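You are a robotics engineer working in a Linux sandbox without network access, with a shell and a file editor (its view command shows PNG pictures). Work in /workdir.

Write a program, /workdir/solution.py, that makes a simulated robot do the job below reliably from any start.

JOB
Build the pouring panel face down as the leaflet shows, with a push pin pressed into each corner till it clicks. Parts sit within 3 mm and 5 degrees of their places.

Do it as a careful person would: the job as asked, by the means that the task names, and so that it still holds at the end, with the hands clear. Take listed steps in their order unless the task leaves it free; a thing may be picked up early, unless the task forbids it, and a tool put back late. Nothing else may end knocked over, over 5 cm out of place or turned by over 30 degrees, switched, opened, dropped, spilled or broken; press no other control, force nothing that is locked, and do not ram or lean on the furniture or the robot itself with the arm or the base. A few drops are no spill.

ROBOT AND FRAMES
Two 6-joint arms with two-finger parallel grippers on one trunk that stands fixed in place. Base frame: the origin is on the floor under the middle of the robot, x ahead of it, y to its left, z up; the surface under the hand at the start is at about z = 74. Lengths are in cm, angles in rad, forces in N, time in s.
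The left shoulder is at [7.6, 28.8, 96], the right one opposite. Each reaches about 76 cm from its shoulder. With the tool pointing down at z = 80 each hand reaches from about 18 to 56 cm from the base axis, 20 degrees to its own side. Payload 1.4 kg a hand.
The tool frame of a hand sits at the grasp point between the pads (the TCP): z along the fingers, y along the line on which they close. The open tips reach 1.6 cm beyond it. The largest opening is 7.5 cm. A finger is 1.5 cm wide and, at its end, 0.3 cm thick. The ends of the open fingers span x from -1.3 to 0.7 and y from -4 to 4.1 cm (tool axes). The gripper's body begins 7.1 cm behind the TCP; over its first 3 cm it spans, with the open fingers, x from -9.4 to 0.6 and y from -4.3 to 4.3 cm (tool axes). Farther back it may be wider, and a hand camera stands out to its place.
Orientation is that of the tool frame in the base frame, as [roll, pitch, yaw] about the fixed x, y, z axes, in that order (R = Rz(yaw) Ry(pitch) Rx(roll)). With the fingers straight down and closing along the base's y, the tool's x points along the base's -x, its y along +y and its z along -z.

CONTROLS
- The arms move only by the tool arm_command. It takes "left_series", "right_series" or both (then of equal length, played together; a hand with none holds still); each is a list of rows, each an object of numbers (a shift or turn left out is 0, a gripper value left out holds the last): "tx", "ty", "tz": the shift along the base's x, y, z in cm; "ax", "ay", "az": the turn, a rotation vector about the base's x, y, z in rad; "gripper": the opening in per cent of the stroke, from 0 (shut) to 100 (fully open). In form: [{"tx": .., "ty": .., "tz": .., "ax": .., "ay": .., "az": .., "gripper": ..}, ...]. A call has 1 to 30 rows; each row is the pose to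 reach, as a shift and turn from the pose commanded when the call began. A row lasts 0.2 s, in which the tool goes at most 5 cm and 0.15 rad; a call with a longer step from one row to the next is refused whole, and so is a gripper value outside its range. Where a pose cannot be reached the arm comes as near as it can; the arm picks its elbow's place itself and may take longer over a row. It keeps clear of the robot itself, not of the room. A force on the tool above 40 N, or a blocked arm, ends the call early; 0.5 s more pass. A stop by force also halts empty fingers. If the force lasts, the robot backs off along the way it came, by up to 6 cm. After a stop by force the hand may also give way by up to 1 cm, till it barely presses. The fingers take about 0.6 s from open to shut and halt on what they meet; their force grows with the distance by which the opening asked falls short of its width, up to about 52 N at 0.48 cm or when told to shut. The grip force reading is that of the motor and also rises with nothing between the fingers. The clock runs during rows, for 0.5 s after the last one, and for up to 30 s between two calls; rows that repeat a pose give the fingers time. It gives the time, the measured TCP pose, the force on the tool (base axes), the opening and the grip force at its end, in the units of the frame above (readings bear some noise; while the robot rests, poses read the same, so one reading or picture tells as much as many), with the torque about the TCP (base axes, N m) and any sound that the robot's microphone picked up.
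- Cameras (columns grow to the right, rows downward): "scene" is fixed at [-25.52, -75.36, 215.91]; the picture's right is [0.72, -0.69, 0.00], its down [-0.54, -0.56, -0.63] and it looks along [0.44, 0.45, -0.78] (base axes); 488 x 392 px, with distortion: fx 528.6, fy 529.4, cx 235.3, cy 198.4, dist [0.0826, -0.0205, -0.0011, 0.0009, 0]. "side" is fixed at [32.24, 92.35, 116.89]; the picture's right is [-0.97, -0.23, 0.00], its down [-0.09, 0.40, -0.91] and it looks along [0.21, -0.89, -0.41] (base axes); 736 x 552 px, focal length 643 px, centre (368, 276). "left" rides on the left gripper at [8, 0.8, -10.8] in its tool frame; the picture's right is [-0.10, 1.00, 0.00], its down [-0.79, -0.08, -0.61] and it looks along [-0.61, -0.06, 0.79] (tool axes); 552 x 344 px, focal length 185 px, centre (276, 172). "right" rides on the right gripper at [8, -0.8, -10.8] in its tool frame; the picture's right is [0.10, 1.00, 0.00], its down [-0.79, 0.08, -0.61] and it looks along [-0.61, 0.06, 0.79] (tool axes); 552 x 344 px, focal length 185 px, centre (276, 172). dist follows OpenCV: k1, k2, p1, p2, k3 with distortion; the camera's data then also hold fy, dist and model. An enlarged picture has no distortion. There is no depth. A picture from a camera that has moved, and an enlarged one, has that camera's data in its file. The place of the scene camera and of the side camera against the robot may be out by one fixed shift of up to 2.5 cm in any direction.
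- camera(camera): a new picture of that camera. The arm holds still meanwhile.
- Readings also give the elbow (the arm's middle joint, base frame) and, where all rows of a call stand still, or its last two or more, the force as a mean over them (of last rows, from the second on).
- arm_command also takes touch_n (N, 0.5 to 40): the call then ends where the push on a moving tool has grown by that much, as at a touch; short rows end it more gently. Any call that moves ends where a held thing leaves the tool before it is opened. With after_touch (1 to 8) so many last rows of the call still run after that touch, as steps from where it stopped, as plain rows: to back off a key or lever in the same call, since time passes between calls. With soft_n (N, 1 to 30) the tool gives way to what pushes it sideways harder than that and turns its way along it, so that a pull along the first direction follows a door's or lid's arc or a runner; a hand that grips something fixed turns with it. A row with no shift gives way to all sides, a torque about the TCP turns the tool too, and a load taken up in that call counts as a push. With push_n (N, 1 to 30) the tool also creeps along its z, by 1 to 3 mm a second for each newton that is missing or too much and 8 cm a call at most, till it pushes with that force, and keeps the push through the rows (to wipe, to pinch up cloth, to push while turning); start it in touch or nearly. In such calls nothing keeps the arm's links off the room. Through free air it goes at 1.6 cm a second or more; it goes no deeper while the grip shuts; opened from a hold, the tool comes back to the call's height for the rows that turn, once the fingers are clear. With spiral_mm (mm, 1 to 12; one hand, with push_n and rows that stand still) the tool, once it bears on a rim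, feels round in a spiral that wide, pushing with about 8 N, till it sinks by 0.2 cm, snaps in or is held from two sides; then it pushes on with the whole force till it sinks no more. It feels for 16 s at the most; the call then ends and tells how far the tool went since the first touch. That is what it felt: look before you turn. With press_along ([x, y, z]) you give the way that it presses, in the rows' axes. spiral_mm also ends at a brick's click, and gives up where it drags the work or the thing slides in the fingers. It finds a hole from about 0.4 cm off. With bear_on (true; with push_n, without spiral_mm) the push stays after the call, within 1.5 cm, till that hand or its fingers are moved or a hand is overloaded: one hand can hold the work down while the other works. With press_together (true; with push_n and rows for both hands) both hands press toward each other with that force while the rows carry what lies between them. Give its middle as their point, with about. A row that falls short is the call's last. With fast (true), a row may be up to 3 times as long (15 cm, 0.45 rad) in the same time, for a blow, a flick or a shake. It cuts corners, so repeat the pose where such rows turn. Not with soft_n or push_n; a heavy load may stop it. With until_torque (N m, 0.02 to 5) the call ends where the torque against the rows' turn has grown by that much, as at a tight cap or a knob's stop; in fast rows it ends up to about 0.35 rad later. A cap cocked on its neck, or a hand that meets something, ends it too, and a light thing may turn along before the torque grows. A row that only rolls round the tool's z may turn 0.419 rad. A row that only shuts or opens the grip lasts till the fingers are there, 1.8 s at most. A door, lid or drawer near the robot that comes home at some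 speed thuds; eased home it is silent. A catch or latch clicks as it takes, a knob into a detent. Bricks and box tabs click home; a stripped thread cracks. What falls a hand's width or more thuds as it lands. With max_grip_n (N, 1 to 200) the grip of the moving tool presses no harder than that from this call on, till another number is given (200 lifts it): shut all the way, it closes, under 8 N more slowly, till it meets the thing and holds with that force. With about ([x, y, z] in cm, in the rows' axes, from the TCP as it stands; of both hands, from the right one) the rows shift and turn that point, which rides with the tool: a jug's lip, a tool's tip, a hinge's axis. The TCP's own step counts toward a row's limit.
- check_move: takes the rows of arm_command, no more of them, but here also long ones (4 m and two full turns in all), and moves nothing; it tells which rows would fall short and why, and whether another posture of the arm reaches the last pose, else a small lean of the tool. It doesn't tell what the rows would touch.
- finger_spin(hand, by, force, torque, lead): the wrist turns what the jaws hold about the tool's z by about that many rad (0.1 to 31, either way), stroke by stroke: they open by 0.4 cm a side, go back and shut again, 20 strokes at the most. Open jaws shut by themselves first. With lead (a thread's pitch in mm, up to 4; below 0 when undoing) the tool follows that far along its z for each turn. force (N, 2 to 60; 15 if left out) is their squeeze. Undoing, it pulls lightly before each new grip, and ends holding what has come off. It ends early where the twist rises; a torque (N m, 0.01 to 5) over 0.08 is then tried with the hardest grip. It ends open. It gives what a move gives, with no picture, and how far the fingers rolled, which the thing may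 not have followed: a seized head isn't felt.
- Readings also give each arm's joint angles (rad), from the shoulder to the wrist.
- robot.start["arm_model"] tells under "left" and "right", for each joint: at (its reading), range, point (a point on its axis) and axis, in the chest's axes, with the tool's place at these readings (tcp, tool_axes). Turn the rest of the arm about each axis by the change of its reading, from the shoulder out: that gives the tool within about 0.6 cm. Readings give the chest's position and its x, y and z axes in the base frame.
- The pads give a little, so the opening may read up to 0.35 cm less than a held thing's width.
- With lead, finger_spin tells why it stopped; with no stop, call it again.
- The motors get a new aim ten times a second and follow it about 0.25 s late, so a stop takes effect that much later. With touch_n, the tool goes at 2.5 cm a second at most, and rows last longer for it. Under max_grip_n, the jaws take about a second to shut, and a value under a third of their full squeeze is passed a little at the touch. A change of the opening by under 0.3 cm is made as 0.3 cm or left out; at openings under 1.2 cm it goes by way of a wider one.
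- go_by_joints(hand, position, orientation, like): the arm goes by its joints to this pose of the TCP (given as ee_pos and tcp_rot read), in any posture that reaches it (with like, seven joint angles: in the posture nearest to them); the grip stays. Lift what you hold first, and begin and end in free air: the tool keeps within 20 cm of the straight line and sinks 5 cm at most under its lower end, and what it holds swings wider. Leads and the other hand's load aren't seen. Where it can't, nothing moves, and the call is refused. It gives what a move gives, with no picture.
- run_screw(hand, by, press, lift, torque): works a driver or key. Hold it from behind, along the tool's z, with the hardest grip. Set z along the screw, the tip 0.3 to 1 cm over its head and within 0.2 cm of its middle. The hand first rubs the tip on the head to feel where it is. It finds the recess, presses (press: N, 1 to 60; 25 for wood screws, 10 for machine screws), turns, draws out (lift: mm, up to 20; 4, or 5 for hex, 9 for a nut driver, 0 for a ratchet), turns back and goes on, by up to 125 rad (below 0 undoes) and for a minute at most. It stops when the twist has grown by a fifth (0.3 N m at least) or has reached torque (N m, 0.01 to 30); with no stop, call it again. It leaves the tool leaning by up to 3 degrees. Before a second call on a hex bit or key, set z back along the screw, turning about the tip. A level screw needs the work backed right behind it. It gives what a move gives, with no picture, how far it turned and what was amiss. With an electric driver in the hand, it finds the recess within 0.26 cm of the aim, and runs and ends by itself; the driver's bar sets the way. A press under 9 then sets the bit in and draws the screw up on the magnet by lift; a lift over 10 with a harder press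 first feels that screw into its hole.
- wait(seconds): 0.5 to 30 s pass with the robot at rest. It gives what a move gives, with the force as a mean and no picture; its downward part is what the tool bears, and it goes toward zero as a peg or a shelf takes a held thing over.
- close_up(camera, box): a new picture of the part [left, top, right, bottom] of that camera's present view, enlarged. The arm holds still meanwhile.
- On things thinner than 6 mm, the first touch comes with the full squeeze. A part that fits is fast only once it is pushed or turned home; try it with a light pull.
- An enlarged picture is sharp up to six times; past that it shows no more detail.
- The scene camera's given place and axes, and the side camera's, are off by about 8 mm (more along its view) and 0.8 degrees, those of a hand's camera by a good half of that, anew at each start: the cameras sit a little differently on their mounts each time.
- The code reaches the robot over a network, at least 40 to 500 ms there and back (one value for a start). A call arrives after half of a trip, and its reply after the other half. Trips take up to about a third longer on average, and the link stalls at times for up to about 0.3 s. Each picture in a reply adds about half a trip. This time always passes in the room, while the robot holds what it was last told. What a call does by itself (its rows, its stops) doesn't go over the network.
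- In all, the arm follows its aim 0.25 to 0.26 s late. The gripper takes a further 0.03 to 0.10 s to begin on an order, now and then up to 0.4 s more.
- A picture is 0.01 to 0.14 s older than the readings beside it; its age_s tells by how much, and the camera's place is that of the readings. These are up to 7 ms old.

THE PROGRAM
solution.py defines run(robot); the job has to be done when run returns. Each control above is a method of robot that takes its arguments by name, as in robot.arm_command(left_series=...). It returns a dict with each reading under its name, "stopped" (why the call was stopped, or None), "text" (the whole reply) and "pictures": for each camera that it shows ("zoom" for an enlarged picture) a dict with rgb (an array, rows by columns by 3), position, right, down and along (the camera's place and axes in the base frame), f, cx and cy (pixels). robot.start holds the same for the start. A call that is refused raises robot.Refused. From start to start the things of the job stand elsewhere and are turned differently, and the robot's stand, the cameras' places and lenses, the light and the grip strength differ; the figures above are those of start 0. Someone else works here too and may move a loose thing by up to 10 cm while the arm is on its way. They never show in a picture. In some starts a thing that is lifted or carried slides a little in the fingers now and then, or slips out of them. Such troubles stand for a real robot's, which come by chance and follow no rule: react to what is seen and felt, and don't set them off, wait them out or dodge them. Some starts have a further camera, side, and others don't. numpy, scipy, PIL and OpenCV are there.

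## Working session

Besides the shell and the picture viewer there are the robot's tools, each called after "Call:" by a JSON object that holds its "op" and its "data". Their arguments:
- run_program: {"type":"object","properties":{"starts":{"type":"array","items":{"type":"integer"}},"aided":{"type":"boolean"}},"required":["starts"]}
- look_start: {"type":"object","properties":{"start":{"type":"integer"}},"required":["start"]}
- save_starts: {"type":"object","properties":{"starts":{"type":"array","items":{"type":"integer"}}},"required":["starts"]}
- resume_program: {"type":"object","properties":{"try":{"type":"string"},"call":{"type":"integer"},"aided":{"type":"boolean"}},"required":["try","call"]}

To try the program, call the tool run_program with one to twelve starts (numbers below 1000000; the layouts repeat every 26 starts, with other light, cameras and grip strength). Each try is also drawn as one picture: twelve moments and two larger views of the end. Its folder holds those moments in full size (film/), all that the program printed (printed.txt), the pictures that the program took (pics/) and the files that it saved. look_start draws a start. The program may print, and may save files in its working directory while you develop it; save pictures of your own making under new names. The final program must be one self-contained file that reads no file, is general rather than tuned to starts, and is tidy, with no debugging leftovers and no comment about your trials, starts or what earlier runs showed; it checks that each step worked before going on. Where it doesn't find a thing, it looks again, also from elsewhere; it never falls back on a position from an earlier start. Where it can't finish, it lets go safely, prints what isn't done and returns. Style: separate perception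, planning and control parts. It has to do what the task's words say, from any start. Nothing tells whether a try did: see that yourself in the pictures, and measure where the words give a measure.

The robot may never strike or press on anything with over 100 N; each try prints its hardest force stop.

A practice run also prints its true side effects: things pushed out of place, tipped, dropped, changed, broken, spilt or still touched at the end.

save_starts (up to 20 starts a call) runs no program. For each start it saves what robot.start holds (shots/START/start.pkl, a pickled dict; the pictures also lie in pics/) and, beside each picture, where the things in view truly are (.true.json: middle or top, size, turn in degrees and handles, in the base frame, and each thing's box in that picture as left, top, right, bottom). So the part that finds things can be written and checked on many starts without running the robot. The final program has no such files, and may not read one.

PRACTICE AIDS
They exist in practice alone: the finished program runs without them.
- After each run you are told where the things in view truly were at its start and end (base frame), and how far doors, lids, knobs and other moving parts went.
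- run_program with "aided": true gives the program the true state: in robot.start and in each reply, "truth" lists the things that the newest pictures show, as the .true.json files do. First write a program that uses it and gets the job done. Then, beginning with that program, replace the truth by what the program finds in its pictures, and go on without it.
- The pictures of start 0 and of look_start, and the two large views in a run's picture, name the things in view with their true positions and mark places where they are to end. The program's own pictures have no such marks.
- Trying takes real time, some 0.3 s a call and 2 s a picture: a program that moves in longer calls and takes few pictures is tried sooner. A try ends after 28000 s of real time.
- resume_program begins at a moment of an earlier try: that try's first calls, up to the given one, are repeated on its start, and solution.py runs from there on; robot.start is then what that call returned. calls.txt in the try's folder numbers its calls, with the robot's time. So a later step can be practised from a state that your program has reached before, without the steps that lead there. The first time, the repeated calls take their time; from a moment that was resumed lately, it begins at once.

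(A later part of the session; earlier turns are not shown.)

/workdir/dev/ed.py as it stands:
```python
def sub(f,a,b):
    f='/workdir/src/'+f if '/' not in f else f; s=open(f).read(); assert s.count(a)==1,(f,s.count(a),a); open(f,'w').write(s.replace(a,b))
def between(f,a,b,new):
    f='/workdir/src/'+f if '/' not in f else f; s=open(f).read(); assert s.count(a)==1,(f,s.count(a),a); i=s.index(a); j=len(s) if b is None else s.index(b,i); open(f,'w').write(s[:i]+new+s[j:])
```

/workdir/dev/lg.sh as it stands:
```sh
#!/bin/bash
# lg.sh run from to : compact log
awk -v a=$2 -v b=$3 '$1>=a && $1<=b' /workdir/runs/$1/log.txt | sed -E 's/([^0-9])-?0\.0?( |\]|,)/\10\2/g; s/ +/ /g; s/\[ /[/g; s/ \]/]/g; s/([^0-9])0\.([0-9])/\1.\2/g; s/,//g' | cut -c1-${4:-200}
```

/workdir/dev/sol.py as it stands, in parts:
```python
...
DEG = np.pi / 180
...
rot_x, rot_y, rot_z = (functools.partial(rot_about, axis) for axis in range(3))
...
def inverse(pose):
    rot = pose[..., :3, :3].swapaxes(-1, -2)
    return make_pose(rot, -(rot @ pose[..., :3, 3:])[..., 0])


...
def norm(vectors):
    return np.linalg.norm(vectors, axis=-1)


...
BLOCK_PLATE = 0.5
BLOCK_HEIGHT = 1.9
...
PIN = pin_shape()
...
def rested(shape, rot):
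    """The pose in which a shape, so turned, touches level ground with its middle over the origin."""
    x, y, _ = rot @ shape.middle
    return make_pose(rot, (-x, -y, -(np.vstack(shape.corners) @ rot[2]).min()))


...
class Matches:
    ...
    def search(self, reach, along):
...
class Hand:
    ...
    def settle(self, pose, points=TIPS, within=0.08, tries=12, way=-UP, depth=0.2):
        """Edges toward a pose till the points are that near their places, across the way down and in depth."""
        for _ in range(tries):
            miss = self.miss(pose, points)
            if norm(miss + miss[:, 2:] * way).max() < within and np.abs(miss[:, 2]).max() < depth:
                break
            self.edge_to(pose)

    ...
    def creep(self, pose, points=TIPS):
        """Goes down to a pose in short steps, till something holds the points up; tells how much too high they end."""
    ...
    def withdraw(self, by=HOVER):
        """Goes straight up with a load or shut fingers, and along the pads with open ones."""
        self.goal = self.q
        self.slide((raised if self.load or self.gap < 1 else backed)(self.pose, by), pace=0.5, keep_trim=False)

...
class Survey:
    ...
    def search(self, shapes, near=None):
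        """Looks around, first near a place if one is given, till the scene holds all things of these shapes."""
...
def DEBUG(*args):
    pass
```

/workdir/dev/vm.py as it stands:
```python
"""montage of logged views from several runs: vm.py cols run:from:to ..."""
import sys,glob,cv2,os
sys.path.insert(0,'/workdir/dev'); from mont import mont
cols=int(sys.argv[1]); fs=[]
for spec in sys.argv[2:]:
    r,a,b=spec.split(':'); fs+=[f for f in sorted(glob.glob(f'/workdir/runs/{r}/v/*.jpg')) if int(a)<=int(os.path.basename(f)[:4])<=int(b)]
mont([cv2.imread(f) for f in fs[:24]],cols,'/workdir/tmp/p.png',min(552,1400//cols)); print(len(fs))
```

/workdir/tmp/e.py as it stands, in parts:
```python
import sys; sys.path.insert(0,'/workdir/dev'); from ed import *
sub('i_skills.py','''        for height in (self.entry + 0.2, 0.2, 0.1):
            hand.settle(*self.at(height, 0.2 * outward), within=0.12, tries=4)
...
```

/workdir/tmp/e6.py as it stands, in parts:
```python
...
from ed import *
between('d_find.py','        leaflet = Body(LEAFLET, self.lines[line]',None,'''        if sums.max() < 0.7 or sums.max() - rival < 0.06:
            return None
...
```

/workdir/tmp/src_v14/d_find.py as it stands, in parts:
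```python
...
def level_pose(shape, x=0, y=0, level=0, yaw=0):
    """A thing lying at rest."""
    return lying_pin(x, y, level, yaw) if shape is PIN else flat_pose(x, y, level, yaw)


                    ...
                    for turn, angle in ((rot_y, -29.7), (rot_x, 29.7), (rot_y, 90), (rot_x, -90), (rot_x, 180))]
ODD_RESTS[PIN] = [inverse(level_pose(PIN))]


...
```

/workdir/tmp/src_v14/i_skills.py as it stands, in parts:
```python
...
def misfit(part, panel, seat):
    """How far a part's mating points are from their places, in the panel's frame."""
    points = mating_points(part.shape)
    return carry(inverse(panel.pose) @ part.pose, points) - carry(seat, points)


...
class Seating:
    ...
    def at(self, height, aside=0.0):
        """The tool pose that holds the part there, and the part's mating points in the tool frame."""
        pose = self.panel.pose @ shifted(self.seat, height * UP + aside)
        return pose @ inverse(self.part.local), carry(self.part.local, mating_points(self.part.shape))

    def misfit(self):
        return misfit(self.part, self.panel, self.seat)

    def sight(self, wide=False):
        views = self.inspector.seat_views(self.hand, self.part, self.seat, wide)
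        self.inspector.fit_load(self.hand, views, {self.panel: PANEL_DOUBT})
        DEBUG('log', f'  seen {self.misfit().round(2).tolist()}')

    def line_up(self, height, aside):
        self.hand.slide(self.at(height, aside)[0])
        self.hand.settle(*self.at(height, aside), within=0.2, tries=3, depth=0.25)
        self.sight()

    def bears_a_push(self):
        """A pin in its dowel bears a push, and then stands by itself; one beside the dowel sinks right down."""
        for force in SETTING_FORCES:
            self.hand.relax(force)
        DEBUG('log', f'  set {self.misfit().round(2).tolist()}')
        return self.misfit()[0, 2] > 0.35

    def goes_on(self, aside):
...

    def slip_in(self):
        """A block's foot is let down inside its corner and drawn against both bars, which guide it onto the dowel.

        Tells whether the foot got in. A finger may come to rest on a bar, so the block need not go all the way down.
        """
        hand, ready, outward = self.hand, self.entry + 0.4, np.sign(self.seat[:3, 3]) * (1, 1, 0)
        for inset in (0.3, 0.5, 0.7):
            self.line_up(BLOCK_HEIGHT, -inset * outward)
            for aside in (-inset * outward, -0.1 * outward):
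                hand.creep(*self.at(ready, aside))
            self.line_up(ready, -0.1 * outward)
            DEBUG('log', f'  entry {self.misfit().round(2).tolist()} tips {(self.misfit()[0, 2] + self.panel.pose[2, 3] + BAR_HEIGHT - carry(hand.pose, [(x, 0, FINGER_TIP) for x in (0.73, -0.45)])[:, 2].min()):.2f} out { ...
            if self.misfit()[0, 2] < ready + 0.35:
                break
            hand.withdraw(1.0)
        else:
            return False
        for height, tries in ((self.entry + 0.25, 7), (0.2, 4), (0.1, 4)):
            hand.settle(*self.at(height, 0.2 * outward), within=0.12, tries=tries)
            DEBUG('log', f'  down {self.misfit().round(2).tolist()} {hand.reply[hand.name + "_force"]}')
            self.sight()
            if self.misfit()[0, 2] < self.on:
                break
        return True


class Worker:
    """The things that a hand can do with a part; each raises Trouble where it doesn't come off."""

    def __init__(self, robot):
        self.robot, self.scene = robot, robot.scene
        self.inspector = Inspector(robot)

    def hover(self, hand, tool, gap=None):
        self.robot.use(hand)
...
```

View /workdir/tmp/p.png

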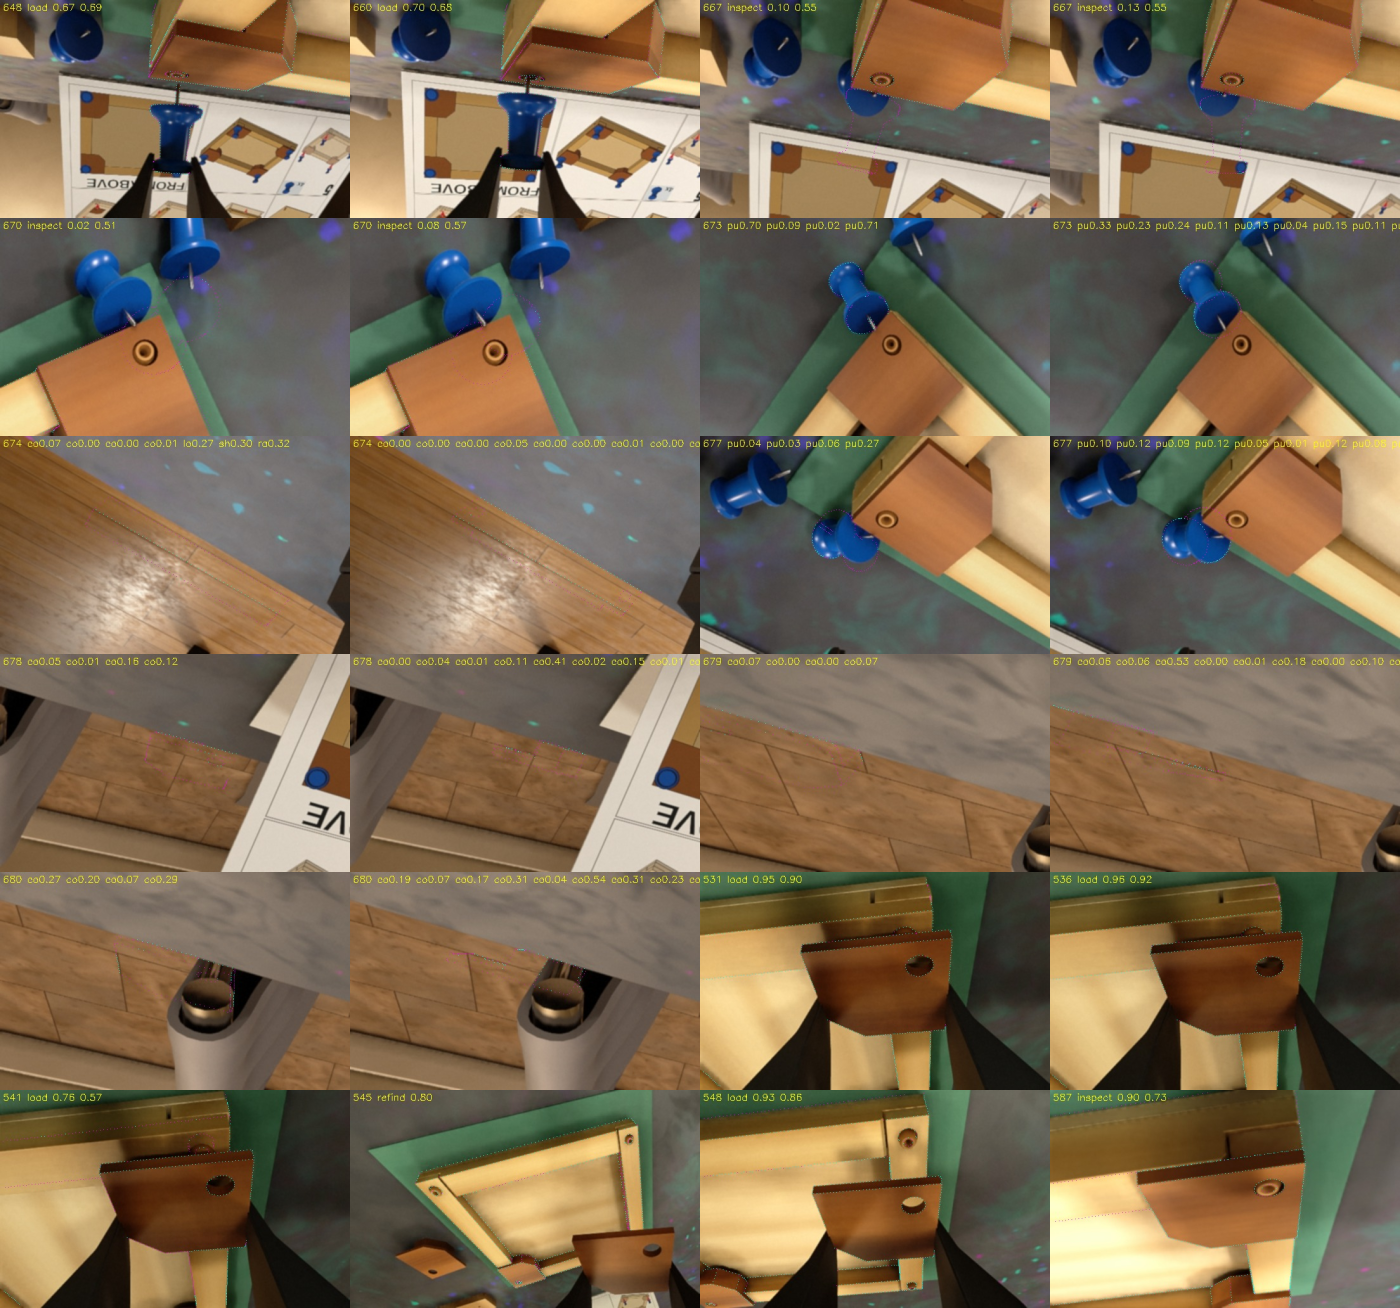

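```bash
cd /workdir && cat > tmp/setp.py <<'E'
import sys,glob,re,numpy as np
rows=[]
def vec(l): return np.array(eval(re.search(r'\[\[.*?\]\]',l).group(0))[0])
for pre in sys.argv[1:]:
  for f in sorted(glob.glob(f'/workdir/runs/{pre}*/log.txt')):
    L=[l for l in open(f) if len(l.split())>1]
    for i,l in enumerate(L):
        w=l.split()
        if w[1]=='set':
            seen=[vec(x) for x in L[i-4:i] if x.split()[1]=='seen'][-1]
            nxt=L[i+1].split()
            rows.append((f.split('/')[-2],w[0],seen,vec(l),nxt[1],nxt[2],vec(L[i+1]) if '[[' in L[i+1] else None))
print(len(rows))
a=np.array([[np.hypot(*r[2][:2]),r[2][2],np.hypot(*r[3][:2]),r[3][2],r[3][2]-r[2][2],np.hypot(*(r[3]-r[2])[:2])] for r in rows])
print(np.percentile(a,[0,2,5,25,50,75,95,98,100],axis=0).round(2))
for r,x in zip(rows,a):
    if x[2]>.27 or x[3]<.78 or x[4]<-.15 or r[4]!='inspect' or float(r[5])<.4: print(r[0],r[1],x.round(2),r[4],r[5],r[6])
E
python3 tmp/setp.py 068 069 070 072 073 074
```

```text
129
[[ 0.    0.8   0.01  0.65 -0.33  0.  ]
 [ 0.01  0.83  0.02  0.71 -0.2   0.  ]
 [ 0.02  0.85  0.03  0.77 -0.13  0.01]
 [ 0.05  0.9   0.08  0.91 -0.02  0.03]
 [ 0.1   0.94  0.12  0.95  0.03  0.04]
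 [ 0.14  0.97  0.17  0.99  0.06  0.07]
 [ 0.2   0.99  0.25  1.04  0.1   0.15]
 [ 0.22  1.    0.3   1.07  0.12  0.21]
 [ 0.24  1.05  0.37  1.11  0.14  0.27]]
070_start243 749 [ 0.04  0.98  0.21  0.65 -0.33  0.18] inspect 0.66 [0.02 0.05 0.62]
070_start248 1068 [ 0.09  0.95  0.29  0.75 -0.2   0.2 ] inspect 0.59 [ 0.07 -0.04  0.64]
070_start277 1132 [ 0.13  0.88  0.14  0.77 -0.11  0.01] inspect 0.61 [ 0.03 -0.05  0.82]
070_start279 965 [ 0.22  0.96  0.31  0.95 -0.01  0.09] inspect 0.77 [0.01 0.02 0.89]
070_start303 936 [0.18 0.91 0.29 0.92 0.01 0.12] inspect 0.81 [ 0.04 -0.01  0.86]
070_start303 1019 [ 0.11  0.98  0.37  0.89 -0.09  0.27] inspect 0.68 [ 0.05 -0.01  0.83]
072_start269 914 [ 0.02  0.97  0.09  0.78 -0.19  0.11] inspect 0.63 [0.01 0.02 0.71]
074_start271 911 [ 0.04  0.8   0.12  0.72 -0.08  0.13] inspect 0.80 [ 0.01 -0.    0.67]
074_start274 1144 [ 0.03  0.98  0.05  0.77 -0.21  0.03] inspect 0.65 [0.05 0.03 0.78]
074_start276 663 [ 0.2   0.89  0.33  0.68 -0.21  0.14] inspect 0.10 [ 0.02 -0.08  0.89]
074_start276 1037 [ 0.02  0.84  0.03  0.7  -0.14  0.05] inspect 0.68 [-0.02  0.04  0.66]
```

```bash
cd /workdir && python3 - <<'E'
import sys; sys.path.insert(0,'dev')
from ed import sub,between
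sub('d_find.py','''ODD_RESTS[PIN] = [inverse(level_pose(PIN))]
''','''ODD_RESTS[PIN] = [inverse(level_pose(PIN)) @ pose
                  for pose in (np.eye(4), *(rested(PIN, rot_y(angle * DEG)) for angle in (65, 120, 145)))]
''')
sub('i_skills.py','''        """A pin in its dowel bears a push, and then stands by itself; one beside the dowel sinks right down."""''',
'''        """A pin in its dowel bears a push, and then stands by itself; one beside the dowel slides off and sinks."""''')
sub('i_skills.py','''        return self.misfit()[0, 2] > 0.35
''','''        off = self.misfit()[0]
        return off[2] > 0.35 + 1.3 * norm(off[:2])
''')
between('i_skills.py','    def slip_in(self):','class Worker:','''    def drawn_in(self, outward, highest):
        """Draws a block against both bars and lowers it; tells whether its foot has stayed down between them.

        A finger may come to rest on a bar, so the block need not go all the way down.
        """
        hand = self.hand
        for height, tries in ((self.entry + 0.25, 7), (0.2, 4), (0.1, 4)):
            if not self.on < self.misfit()[0, 2] < highest:
                break
            hand.settle(*self.at(height, 0.2 * outward), within=0.12, tries=tries)
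            DEBUG('log', f'  down {self.misfit().round(2).tolist()} {hand.reply[hand.name + "_force"]}')
            self.sight()
        return self.misfit()[0, 2] < highest

    def slip_in(self):
        """A block's foot is let down inside its corner, whose bars guide it onto the dowel; tells whether it got in."""
        hand, ready, outward = self.hand, self.entry + 0.4, np.sign(self.seat[:3, 3]) * (1, 1, 0)
        for inset in (0.3, 0.5, 0.7):
            self.line_up(BLOCK_HEIGHT, -inset * outward)
            for aside in (-inset * outward, -0.1 * outward):
                hand.creep(*self.at(ready, aside))
            self.line_up(ready, -0.1 * outward)
            DEBUG('log', f'  entry {self.misfit().round(2).tolist()} out {outward}')
            if self.drawn_in(outward, ready + 0.35):
                return True
            hand.withdraw(1.0)
        return False


''')
E
python3 dev/build.py exp_job; ls runs/074_start276/st | sort -n | tr '\n' ' ' | cut -c1-300
cat > tmp/blk.py <<'E'
import sys,glob,re,numpy as np
def vec(l): return np.array(eval(re.search(r'\[\[.*?\]\]',l).group(0))[0])
rows=[]
for pre in sys.argv[1:]:
  for f in sorted(glob.glob(f'/workdir/runs/{pre}*/log.txt')):
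    cur=None
    for l in open(f):
        w=l.split()
        if len(w)<2: continue
        if w[1] in('mount','pick','lay','press'): cur=None
        if w[1]=='mount' and w[2]=='corner': cur=dict(id=f.split('/')[-2]+' '+w[0],z=[],on=False,end=''); rows.append(cur)
        elif cur and w[1]=='entry': cur['on']=True; cur['z'].append(('e',vec(l)[2]))
        elif cur and w[1]=='seen' and cur['on']: cur['z'].append(('s',vec(l)[2]))
        elif cur and w[1] in('inspect','TROUBLE'): cur['end']+=' '+(f'i{vec(l)[2]}' if w[1]=='inspect' else 'T')
print(len(rows),'entry range',np.percentile([r['z'][0][1] for r in rows if r['z']],[0,1,50,99,100]))
for r in rows:
    if 'T' in r['end'] or any(z>1.1 for k,z in r['z']) or (r['z'] and r['z'][0][1]<.5): print(r['id'],' '.join(f'{k}{z}' for k,z in r['z']),r['end'])
E
python3 tmp/blk.py 054 063 067 070 072 074
```

```text
0.pkl 83.pkl 99.pkl 130.pkl 146.pkl 181.pkl 197.pkl 222.pkl 240.pkl 251.pkl 272.pkl 298.pkl 318.pkl 351.pkl 367.pkl 403.pkl 420.pkl 456.pkl 474.pkl 512.pkl 529.pkl 559.pkl 607.pkl 626.pkl 667.pkl 670.pkl 730.pkl 741.pkl 765.pkl 824.pkl 862.pkl 880.pkl 891.pkl 908.pkl 931.pkl 964.pkl 986.pkl 997.pkl 
266 entry range [0.41   0.486  0.77   1.1005 1.55  ]
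063_start220 538 e0.75 s1.31 s0.3  i0.0
063_start221 630 e1.55 s1.72 s1.54 e1.54 s1.62 s1.55 e1.55  T
063_start222 756 e1.12 s0.66 s0.54 s0.49  i-0.0
063_start225 647 e0.46 s0.93 s0.46 s0.4  i0.0
067_start238 401 e0.8 s1.25 s0.39 s0.31  i0.0
067_start238 452 e1.13 s0.72 s0.27  i-0.0
070_start248 674 e0.41 s0.74 s0.51 s0.21  i0.0
070_start279 602 e0.54 s1.13 s0.44 s0.26  i-0.0
074_start273 635 e0.45 s0.88 s0.4 s0.35  i0.0
074_start283 509 e1.02 s1.43 s1.49  T
```

```bash
cd /workdir && python3 - <<'E'
import sys; sys.path.insert(0,'dev')
from ed import sub,between
sub('i_skills.py','''    def drawn_in(self, outward, highest):''','''    def drawn_in(self, outward):''')
sub('i_skills.py','''        hand = self.hand
        for height, tries in ((self.entry + 0.25, 7), (0.2, 4), (0.1, 4)):
            if not self.on < self.misfit()[0, 2] < highest:''','''        hand, on_top = self.hand, BLOCK_HEIGHT - BLOCK_PLATE - 0.05
        for height, tries in ((self.entry + 0.25, 7), (0.2, 4), (0.1, 4)):
            if not self.on < self.misfit()[0, 2] < on_top:''')
sub('i_skills.py','''        return self.misfit()[0, 2] < highest
''','''        return self.misfit()[0, 2] < on_top
''')
sub('i_skills.py','''self.drawn_in(outward, ready + 0.35)''','''self.drawn_in(outward)''')
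E
python3 dev/build.py exp_job; echo /workdir/runs/074_start276/st/670.pkl > dev/resume.txt; dev/lg.sh 063_start221 625 700 150 | head -40
```

```text
 628 grip 5.48 of 5.6 miss [-.09 .01 -.02] z [.18 -.18 -.97] y [.71 .71 0]
 630 load .90/.90/.90 all .90 gap 5.48 slip [-.02 .01 -.02 0 0 0] 
 630 mount corner block left cost .3 from [46. -3. 79.] to [53. 8. 75.] relay False q [.45 1.08 .95 .83 1.64 .41]
 633 load .85/.85 all .86 gap 5.48 slip [0 0 0 -0 0 -0] panel [.02 -.07 .04]
 633 seen [[-.31 -.34 5.5]]
 638 load .91/.91 all .92 gap 5.48 slip [0 -0 -0 -0 0 -0] panel [.04 -.01 -.02]
 638 seen [[-.51 .44 1.56]]
 647 load .90/.91 all .91 gap 5.48 slip [0 -0 -0 0 0 -0] panel [-.01 .01 -.13]
 647 seen [[.16 .17 1.55]]
 647 entry [[.16 .17 1.55]] tips .22 out [1. -1. 0]
 652 load .91/.91 all .92 gap 5.48 slip [0 -0 -0 -0 0 -0] panel [.03 -.05 .13]
 652 seen [[-.62 .52 1.72]]
 661 load .91/.91 all .93 gap 5.48 slip [0 -0 -0 -0 0 -0] panel [-.09 -.01 -.12]
 661 seen [[.22 .11 1.54]]
 661 entry [[.22 .11 1.54]] tips .21 out [1. -1. 0]
 666 load .90/.90 all .92 gap 5.48 slip [0 -0 -0 -0 0 -0] panel [.1 .04 .16]
 666 seen [[-.91 .53 1.62]]
 674 load .91/.91 all .91 gap 5.48 slip [0 -0 -0 -0 0 -0] panel [-.05 -.04 -.17]
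 674 seen [[.15 .25 1.55]]
 674 entry [[.15 .25 1.55]] tips .19 out [1. -1. 0]
 675 TROUBLE the corner block does not go on its dowel
 676 lay corner block left cost 2.9 from [53. 8. 83.] to [46. 18. 75.] relay True q [.3 .66 1.76 .41 1.57 .13]
 678 load .91/.92 all .91 gap 5.48 slip [-.01 0 .02 0 0 0] 
 686 pick corner block left cost .4 from [46. 18. 76.] to [53. 8. 75.] relay False q [.37 1.06 .98 .88 1.12 -1.19]
 688 confirm 1.12 moved [-.02 .02 .01 0 0 0]
 690 confirm 1.10 moved [-.01 -.04 0 0 0 0]
```

Call:
{"op": "resume_program", "data": {"try": "074_start276", "call": 670}}

```text
start 276: the program ran to its end; ended at 1659 s after 541 calls; force stops 0; side effects: none; picture: runs/075_start276/film.png
truly, at the start (base frame, cm): long bar middle [42.1, 26.5, 75.0], turned -179.0 degrees; short bar middle [37.2, -13.1, 75.0], turned -11.0 degrees; long bar middle [62.8, 16.6, 75.0], turned -92.0 degrees; short bar middle [39.5, -25.3, 75.0], turned 2.0 degrees; corner block middle [44.2, 34.8, 74.9], turned -97.0 degrees; corner block middle [34.2, 47.8, 74.9], turned 55.0 degrees; corner block middle [51.8, -39.1, 74.9], turned 6.0 degrees; corner block middle [40.1, -33.0, 74.9], turned 46.0 degrees; blue push pin middle [52.6, -26.4, 75.2], turned 75.0 degrees; blue push pin middle [66.2, -30.5, 75.2], turned -134.0 degrees; blue push pin middle [56.3, -46.2, 75.2], turned -54.0 degrees; blue push pin middle [54.7, -9.9, 75.2], turned -97.0 degrees; birch panel middle [42.0, 7.0, 75.9], turned -90.0 degrees
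truly, at the end (base frame, cm): long bar middle [50.8, 7.0, 75.9], turned 89.0 degrees; short bar middle [42.1, 18.7, 75.9], turned -1.0 degrees; long bar middle [32.9, 7.3, 75.9], turned -91.0 degrees; short bar middle [41.7, -4.4, 75.9], turned -1.0 degrees; corner block middle [48.9, -2.9, 76.4], turned -89.0 degrees; corner block middle [49.4, 16.9, 76.4], turned -1.0 degrees; corner block middle [34.4, -2.6, 76.4], turned 178.0 degrees; corner block middle [34.7, 17.2, 76.4], turned 88.0 degrees; blue push pin middle [33.1, 18.9, 78.4], turned -40.0 degrees; blue push pin middle [50.6, -4.5, 78.4], turned 84.0 degrees; blue push pin middle [51.0, 18.5, 78.4], turned 177.0 degrees; blue push pin middle [32.7, -4.2, 78.4], turned -44.0 degrees
LEFT {} real 481 troubles ['830:the push pin does not go on its ', '889:a push pin does not sit right']
```

```bash
cd /workdir; cat solution.py | head -5; dev/lg.sh 075_start276 670 900 160 | grep -v " load " | head -90
```

```text
import os; os.environ["OMP_NUM_THREADS"]=os.environ["OPENBLAS_NUM_THREADS"]="1"
import sys; sys.path.insert(0,"/workdir/dev")
from exp_job import run
 674 look 0 right [44. -5. 97.] 2 2 4 4 1
 674 pick push pin right cost 3.9 from [54. -5. 76.] to [34. 26. 75.] relay True q [1.12 1.25 .87 .23 1.65 .12]
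 677 confirm .82 moved [0 -.11 .03 0 -.02 -.01]
 679 confirm .78 moved [.02 -.02 .02 0 0 .01]
 688 grip 1.89 of 2.0 miss [.09 -.03 -.12] z [.29 .03 -.96] y [.24 .97 .1]
 690 lay push pin right cost 2.8 from [53. -5. 80.] to [34. 26. 75.] relay True q [1.12 1.21 .97 .12 1.67 .14]
 701 confirm .79 moved [.69 -.49 -.15 .02 -.01 .07]
 701 pick push pin left cost .1 from [36. 26. 75.] to [51. -5. 77.] relay False q [.88 .99 1.27 .32 2.52 .95]
 705 confirm .97 moved [-.12 -.02 .03 0 0 0]
 707 confirm 1.00 moved [.03 .03 -.01 0 0 0]
 721 grip 1.85 of 2.0 miss [0 0 .08] z [-.27 -.48 -.83] y [-.87 .49 0]
 723 mount push pin left cost .1 from [35. 26. 80.] to [51. -5. 77.] relay False q [.88 .99 1.27 .33 2.51 .96]
 727 seen [[-.11 .1 4.98]]
 732 seen [[-.15 .61 1.43]]
 739 entry [[-.07 -.03 1.37]] joint 1 way [-.22 .26 -1.] aside [0 -0 0]
 744 plunged [[.09 -.03 1.1]]
 746 down [[.17 -.03 1.1]]
 747 seen [[.15 -.09 1.21]]
 748 down [[.33 -.09 1.19]]
 749 seen [[.31 -.14 1.23]]
 755 seen [[-.22 .48 1.17]]
 759 entry [[-.16 .02 1.59]] joint 1 way [-.22 .26 -1.] aside [-.15 .07 0]
 765 plunged [[-.21 .01 1.1]]
 766 down [[-.23 -.01 1.06]]
 767 seen [[-.29 -.15 1.15]]
 773 seen [[.02 .85 1.29]]
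 780 entry [[.01 .13 1.68]] joint 1 way [-.21 .26 -1.] aside [0 .25 0]
 786 plunged [[.04 .04 1.08]]
 787 down [[.27 -.12 1.08]]
 788 seen [[.12 -.24 1.17]]
 794 seen [[-.35 .71 1.21]]
 805 entry [[-.02 .15 1.47]] joint 1 way [-.22 .26 -1.] aside [-.01 .12 0]
 810 plunged [[-.02 .12 1.03]]
 811 down [[.2 -.04 .9]]
 812 seen [[.26 .11 1.02]]
 818 seen [[-.43 .57 1.49]]
 821 entry [[-.29 .08 1.63]] joint 1 way [-.22 .26 -1.] aside [-.3 .16 0]
 827 plunged [[-.38 -.01 1.05]]
 828 down [[-.26 -.12 .83]]
 829 seen [[-.24 -.12 .98]]
 830 TROUBLE the push pin does not go on its dowel
 831 lay push pin left cost 2.8 from [50. -4. 82.] to [42. 25. 75.] relay True q [-.3 .98 1.57 .91 1.03 1.01]
 843 confirm .98 moved [-.01 .02 -.01 .02 0 0]
 843 pick push pin left cost .1 from [42. 26. 75.] to [51. -5. 77.] relay False q [.43 1.07 1.1 .55 .55 -1.09]
 845 confirm .96 moved [-.01 -.05 -.03 0 0 0]
 847 confirm 1.01 moved [.01 .04 -.05 0 0 0]
 857 grip 1.85 of 2.0 miss [.01 .02 .06] z [-.1 -.55 -.83] y [-.99 .17 0]
 859 mount push pin left cost .1 from [41. 26. 80.] to [51. -5. 77.] relay False q [.43 1.07 1.11 .54 .55 -1.09]
 864 seen [[-.45 -.23 5.0]]
 869 seen [[-.24 -.1 1.19]]
 873 entry [[.03 .07 1.47]] joint 1 way [-.31 .14 -1.] aside [0 -0 0]
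 876 plunged [[-.06 .11 .87]]
 877 down [[.13 .03 .83]]
 878 seen [[.2 .12 .92]]
 881 set [[.15 .16 .68]]
 885 inspect .67 all .56 off [[.11 .05 .62]] tilt [-.01 -.07]
 885 press
 885 right q [.51 1.04 .93 .97 1.39 -.67] lean 15
 889 inspect .40 all .61 off [[-.07 .08 .84]] tilt [.05 -.02]
 889 inspect .78 all .68 off [[.24 .66 .6]] tilt [-.01 -.12]
 889 TROUBLE a push pin does not sit right
 889 pick push pin left cost .1 from [51. -4. 79.] to [51. -5. 77.] relay False q [.43 1.08 1.09 .56 .55 -1.1]
 892 confirm .88 moved [-.09 -.17 .16 -.03 -.23 1.75]
 892 pick push pin left cost .1 from [51. -4. 79.] to [51. -5. 77.] relay False q [.43 1.08 1.09 .56 .55 -1.1]
 894 confirm .84 moved [-.02 -.06 .09 -.02 0 0]
 896 confirm .85 moved [.01 -.01 -.12 -.01 0 0]
```

```bash
cd /workdir && diff -ru tmp/src_v14 src | head -120; python3 dev/vm.py 4 075_start276:670:760
```

```text
diff -ru tmp/src_v14/d_find.py src/d_find.py
--- tmp/src_v14/d_find.py	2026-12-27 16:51:03.687680850 +0000
+++ src/d_find.py	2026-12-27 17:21:36.254671252 +0000
@@ -17,7 +17,8 @@
 ODD_RESTS = {shape: [rested(shape, rot_x(roll * DEG)) for roll in (90, -90, 180)] for shape in BARS}
 ODD_RESTS[BLOCK] = [rested(BLOCK, turn(angle * DEG))
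                     for turn, angle in ((rot_y, -29.7), (rot_x, 29.7), (rot_y, 90), (rot_x, -90), (rot_x, 180))]
-ODD_RESTS[PIN] = [inverse(level_pose(PIN))]
+ODD_RESTS[PIN] = [inverse(level_pose(PIN)) @ pose
+                  for pose in (np.eye(4), *(rested(PIN, rot_y(angle * DEG)) for angle in (65, 120, 145)))]
 
 
 def upright(body):
diff -ru tmp/src_v14/i_skills.py src/i_skills.py
--- tmp/src_v14/i_skills.py	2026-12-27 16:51:03.687714476 +0000
+++ src/i_skills.py	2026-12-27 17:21:48.995874557 +0000
@@ -180,11 +180,12 @@
         self.sight()
 
     def bears_a_push(self):
-        """A pin in its dowel bears a push, and then stands by itself; one beside the dowel sinks right down."""
+        """A pin in its dowel bears a push, and then stands by itself; one beside the dowel slides off and sinks."""
         for force in SETTING_FORCES:
             self.hand.relax(force)
         DEBUG('log', f'  set {self.misfit().round(2).tolist()}')
-        return self.misfit()[0, 2] > 0.35
+        off = self.misfit()[0]
+        return off[2] > 0.35 + 1.3 * norm(off[:2])
 
     def goes_on(self, aside):
         """Lowers the part further, if its dowels have let it pass; tells whether it is then seen to be on them."""
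@@ -222,30 +223,33 @@
             hand.withdraw(max(ready - off[:, 2].min(), 0.4))
         return False
 
-    def slip_in(self):
-        """A block's foot is let down inside its corner and drawn against both bars, which guide it onto the dowel.
+    def drawn_in(self, outward):
+        """Draws a block against both bars and lowers it; tells whether its foot has stayed down between them.
 
-        Tells whether the foot got in. A finger may come to rest on a bar, so the block need not go all the way down.
+        A finger may come to rest on a bar, so the block need not go all the way down.
         """
+        hand, on_top = self.hand, BLOCK_HEIGHT - BLOCK_PLATE - 0.05
+        for height, tries in ((self.entry + 0.25, 7), (0.2, 4), (0.1, 4)):
+            if not self.on < self.misfit()[0, 2] < on_top:
+                break
+            hand.settle(*self.at(height, 0.2 * outward), within=0.12, tries=tries)
+            DEBUG('log', f'  down {self.misfit().round(2).tolist()} {hand.reply[hand.name + "_force"]}')
+            self.sight()
+        return self.misfit()[0, 2] < on_top
+
+    def slip_in(self):
+        """A block's foot is let down inside its corner, whose bars guide it onto the dowel; tells whether it got in."""
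         hand, ready, outward = self.hand, self.entry + 0.4, np.sign(self.seat[:3, 3]) * (1, 1, 0)
         for inset in (0.3, 0.5, 0.7):
             self.line_up(BLOCK_HEIGHT, -inset * outward)
             for aside in (-inset * outward, -0.1 * outward):
                 hand.creep(*self.at(ready, aside))
             self.line_up(ready, -0.1 * outward)
-            DEBUG('log', f'  entry {self.misfit().round(2).tolist()} tips {(self.misfit()[0, 2] + self.panel.pose[2, 3] + BAR_HEIGHT - carry(hand.pose, [(x, 0, FINGER_TIP) for x in (0.73, -0.45)])[:, 2].min()):.2f} out {outward}')
-            if self.misfit()[0, 2] < ready + 0.35:
-                break
+            DEBUG('log', f'  entry {self.misfit().round(2).tolist()} out {outward}')
+            if self.drawn_in(outward):
+                return True
             hand.withdraw(1.0)
-        else:
-            return False
-        for height, tries in ((self.entry + 0.25, 7), (0.2, 4), (0.1, 4)):
-            hand.settle(*self.at(height, 0.2 * outward), within=0.12, tries=tries)
-            DEBUG('log', f'  down {self.misfit().round(2).tolist()} {hand.reply[hand.name + "_force"]}')
-            self.sight()
-            if self.misfit()[0, 2] < self.on:
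-                break
-        return True
+        return False
 
 
 class Worker:
17
```

View /workdir/tmp/p.png

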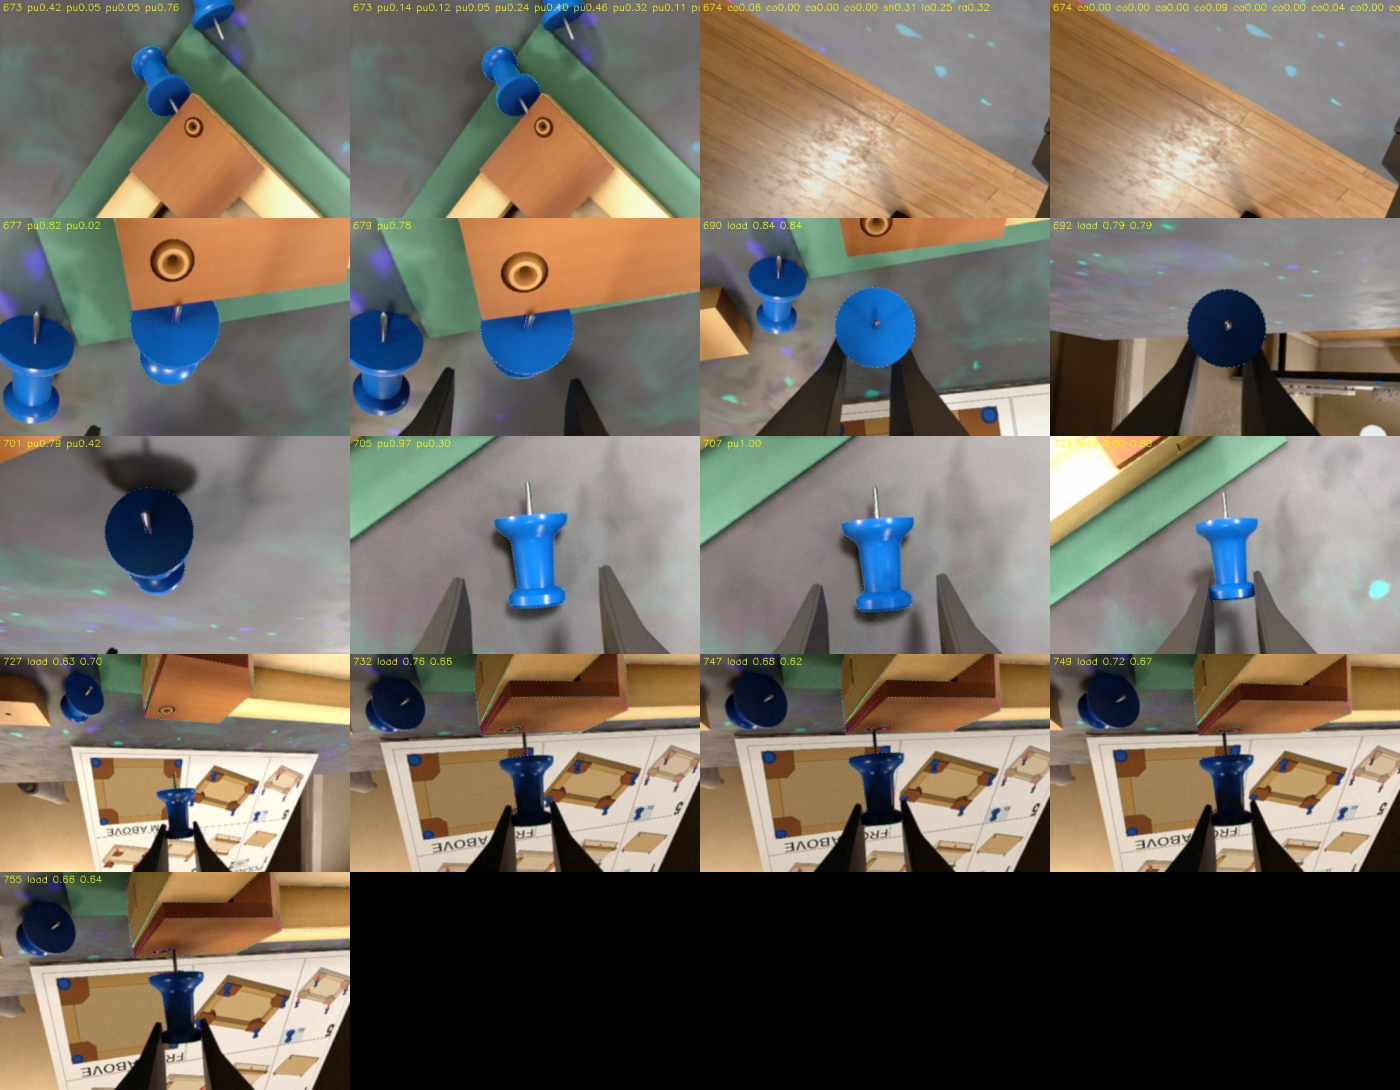

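```bash
cd /workdir && python3 - <<'E'
import glob,cv2,numpy as np
fs=[sorted(glob.glob(f'runs/075_start276/v/{n:04d}_*.jpg'))[k] for n,k in((749,0),(878,0),(885,0),(889,0),(889,1),(894,0))]
ims=[cv2.resize(cv2.imread(f),(700,436),interpolation=cv2.INTER_CUBIC) for f in fs]
cv2.imwrite('tmp/p.png',np.vstack([np.hstack(ims[i:i+2]) for i in (0,2,4)]))
E
cat dev/replay.py; dev/lg.sh 075_start276 896 990 150 | head -40; grep -E "^(5[0-9][0-9]|4[0-9][0-9]|6[0-2][0-9]) " runs/074_start276/audit.txt | grep cor | tail -12 | tr '\n' ';'
```

```text
"""replay.py run checkpoint last_call : re-runs the job offline on recorded replies (output in runs/replay)"""
import sys,os,shutil; sys.path.insert(0,'/workdir/dev')
import exp_job as E
from xp import *
def replies(run):
    R={}; f=open(f'/workdir/runs/{run}/replies.pkl','rb')
    while True:
        try: n,k,o=pickle.load(f); R[n]=(k,o)
        except EOFError: return R
@functools.lru_cache(None)
def files(run):
    import glob
    F=sorted((f for f in glob.glob(f'/workdir/runs/{run}/pics/*.png') if not os.path.basename(f).startswith('000')),key=lambda f:int(os.path.basename(f).split('_')[0]))
    L=[n for n,(k,o) in replies(run).items() if o['pictures']]; return dict(zip(L[::-1],F[::-1]))
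def rgb(run,n,name): return cv2.imread(files(run)[n])[...,::-1].copy()
class Fake:
    Refused=OSError
    def __init__(s,run,n,last):
        s.run,s.n,s.last,s.R=run,n,last,replies(run); p=f'/workdir/runs/{run}/start.pkl'; s.start=pickle.load(open(p,'rb')) if os.path.exists(p) else None
    def __getattr__(s,k):
        def f(**a):
            s.n+=1
            if s.n>s.last or s.n not in s.R or s.R[s.n][0]!=k: print('replay ends at',s.n,k); raise KeyboardInterrupt
            o=s.R[s.n][1]; return {**o,'pictures':{n:{**p,'rgb':rgb(s.run,s.n,n)} for n,p in o['pictures'].items()}}
        return f
def open_at(run,n,last=10**6):
    shutil.rmtree('/workdir/runs/replay',ignore_errors=True); os.makedirs('/workdir/runs/replay'); os.chdir('/workdir/runs/replay')
    E.R=E.Proxy(Fake(run,n,last)); E.R.n=n; E.MAXTR=99
    return E.load_state(f'/workdir/runs/{run}/st/{n}.pkl',E.R) if n else Job(E.R)
if __name__=='__main__':
    n=int(sys.argv[2]); job=open_at(sys.argv[1],n,int(sys.argv[3]))
    try:
        job.build()
    except KeyboardInterrupt: pass
    print(open('log.txt').read())
 896 confirm .85 moved [.01 -.01 -.12 -.01 0 0]
 910 grip 1.89 of 2.0 miss [.12 .02 -.28] z [.01 -.81 -.58] y [1. 0 .01]
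 912 load .60/.60/.60 all .60 gap 1.89 slip [-.15 -.05 .02 .01 .01 -.01] 
 912 mount push pin left cost .1 from [50. -4. 83.] to [51. -5. 77.] relay False q [.43 1.06 1.15 .49 .54 -1.09]
 915 load .58/.59 all .65 gap 1.89 slip [.01 -.03 .02 .01 .01 -.01] panel [-.39 -.05 -.02]
 915 seen [[-.27 -.31 5.22]]
 920 load .61/.61 all .69 gap 1.89 slip [.01 -.01 -.01 0 0 0] panel [-.25 -.23 .06]
 920 seen [[-.38 .11 1.29]]
 927 entry [[.04 .02 1.44]] joint 1 way [-.31 .14 -1.] aside [0 -0 0]
 932 plunged [[.12 -.07 1.27]]
 938 load .59/.56 all .69 gap 1.89 slip [.05 -.01 -.04 0 .01 0] panel [-.03 -.02 .01]
 938 seen [[-.12 .07 1.69]]
 945 entry [[-.13 .06 1.45]] joint 1 way [-.31 .14 -1.] aside [-.06 .04 0]
 948 plunged [[.03 -.05 .92]]
 949 down [[-.02 -.15 .76]]
 950 load .54/.54 all .62 gap 1.89 slip [.03 0 -.01 0 0 .01] panel [-.05 -.03 -.04]
 950 seen [[.01 -.2 .85]]
 953 set [[-.04 -.25 .85]]
 957 inspect .66 all .63 off [[.06 -.08 .83]] tilt [.02 .03]
 957 press
 957 right q [.52 1.05 .91 1.01 1.76 .88] lean 15
 961 inspect .77 all .67 off [[0 .02 .81]] tilt [0 .03]
 972 grip 1.78 [.04 .05 .69]
 973 push 4 [.02 .03 .35] [.7 1.1 6.5]
 974 push 8 [-.04 0 .19] [1.9 1.2 11.0]
 980 grip 1.8 [-.09 -.03 .52]
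 981 push 4 [-.08 -.04 .37] [2.3 2.4 8.9]
 982 push 9 [-.13 -.07 .27] [2.5 1.6 13.0]
 983 push 13 [-.15 -.09 .11] [.6 0 16.7]
 984 ! snap | None
 984 push 17 [-.16 -.1 -.36] [2.0 .6 20.3]
 989 inspect .72 all .64 off [[.03 .01 -.02]] tilt [-.03 -.02]
 989 pick push pin right cost 4.5 from [53. -27. 75.] to [40. -11. 75.] relay True q [.51 .7 1.79 .67 1.47 -1.66]
563 cor 2 0.79 83 33;563 cor 2 0.80 219 21;563 cor 2 0.60 18 33;563 cor 2 0.00 0 21;607 cor 2 0.72 81 32;607 cor 2 0.86 257 20;607 cor 2 0.70 6 32;607 cor 2 0.00 0 19;629 cor 2 0.90 143 15;629 cor 2 0.86 38 28;629 cor 2 0.00 0 11;629 cor 2 0.00 0 26;
```

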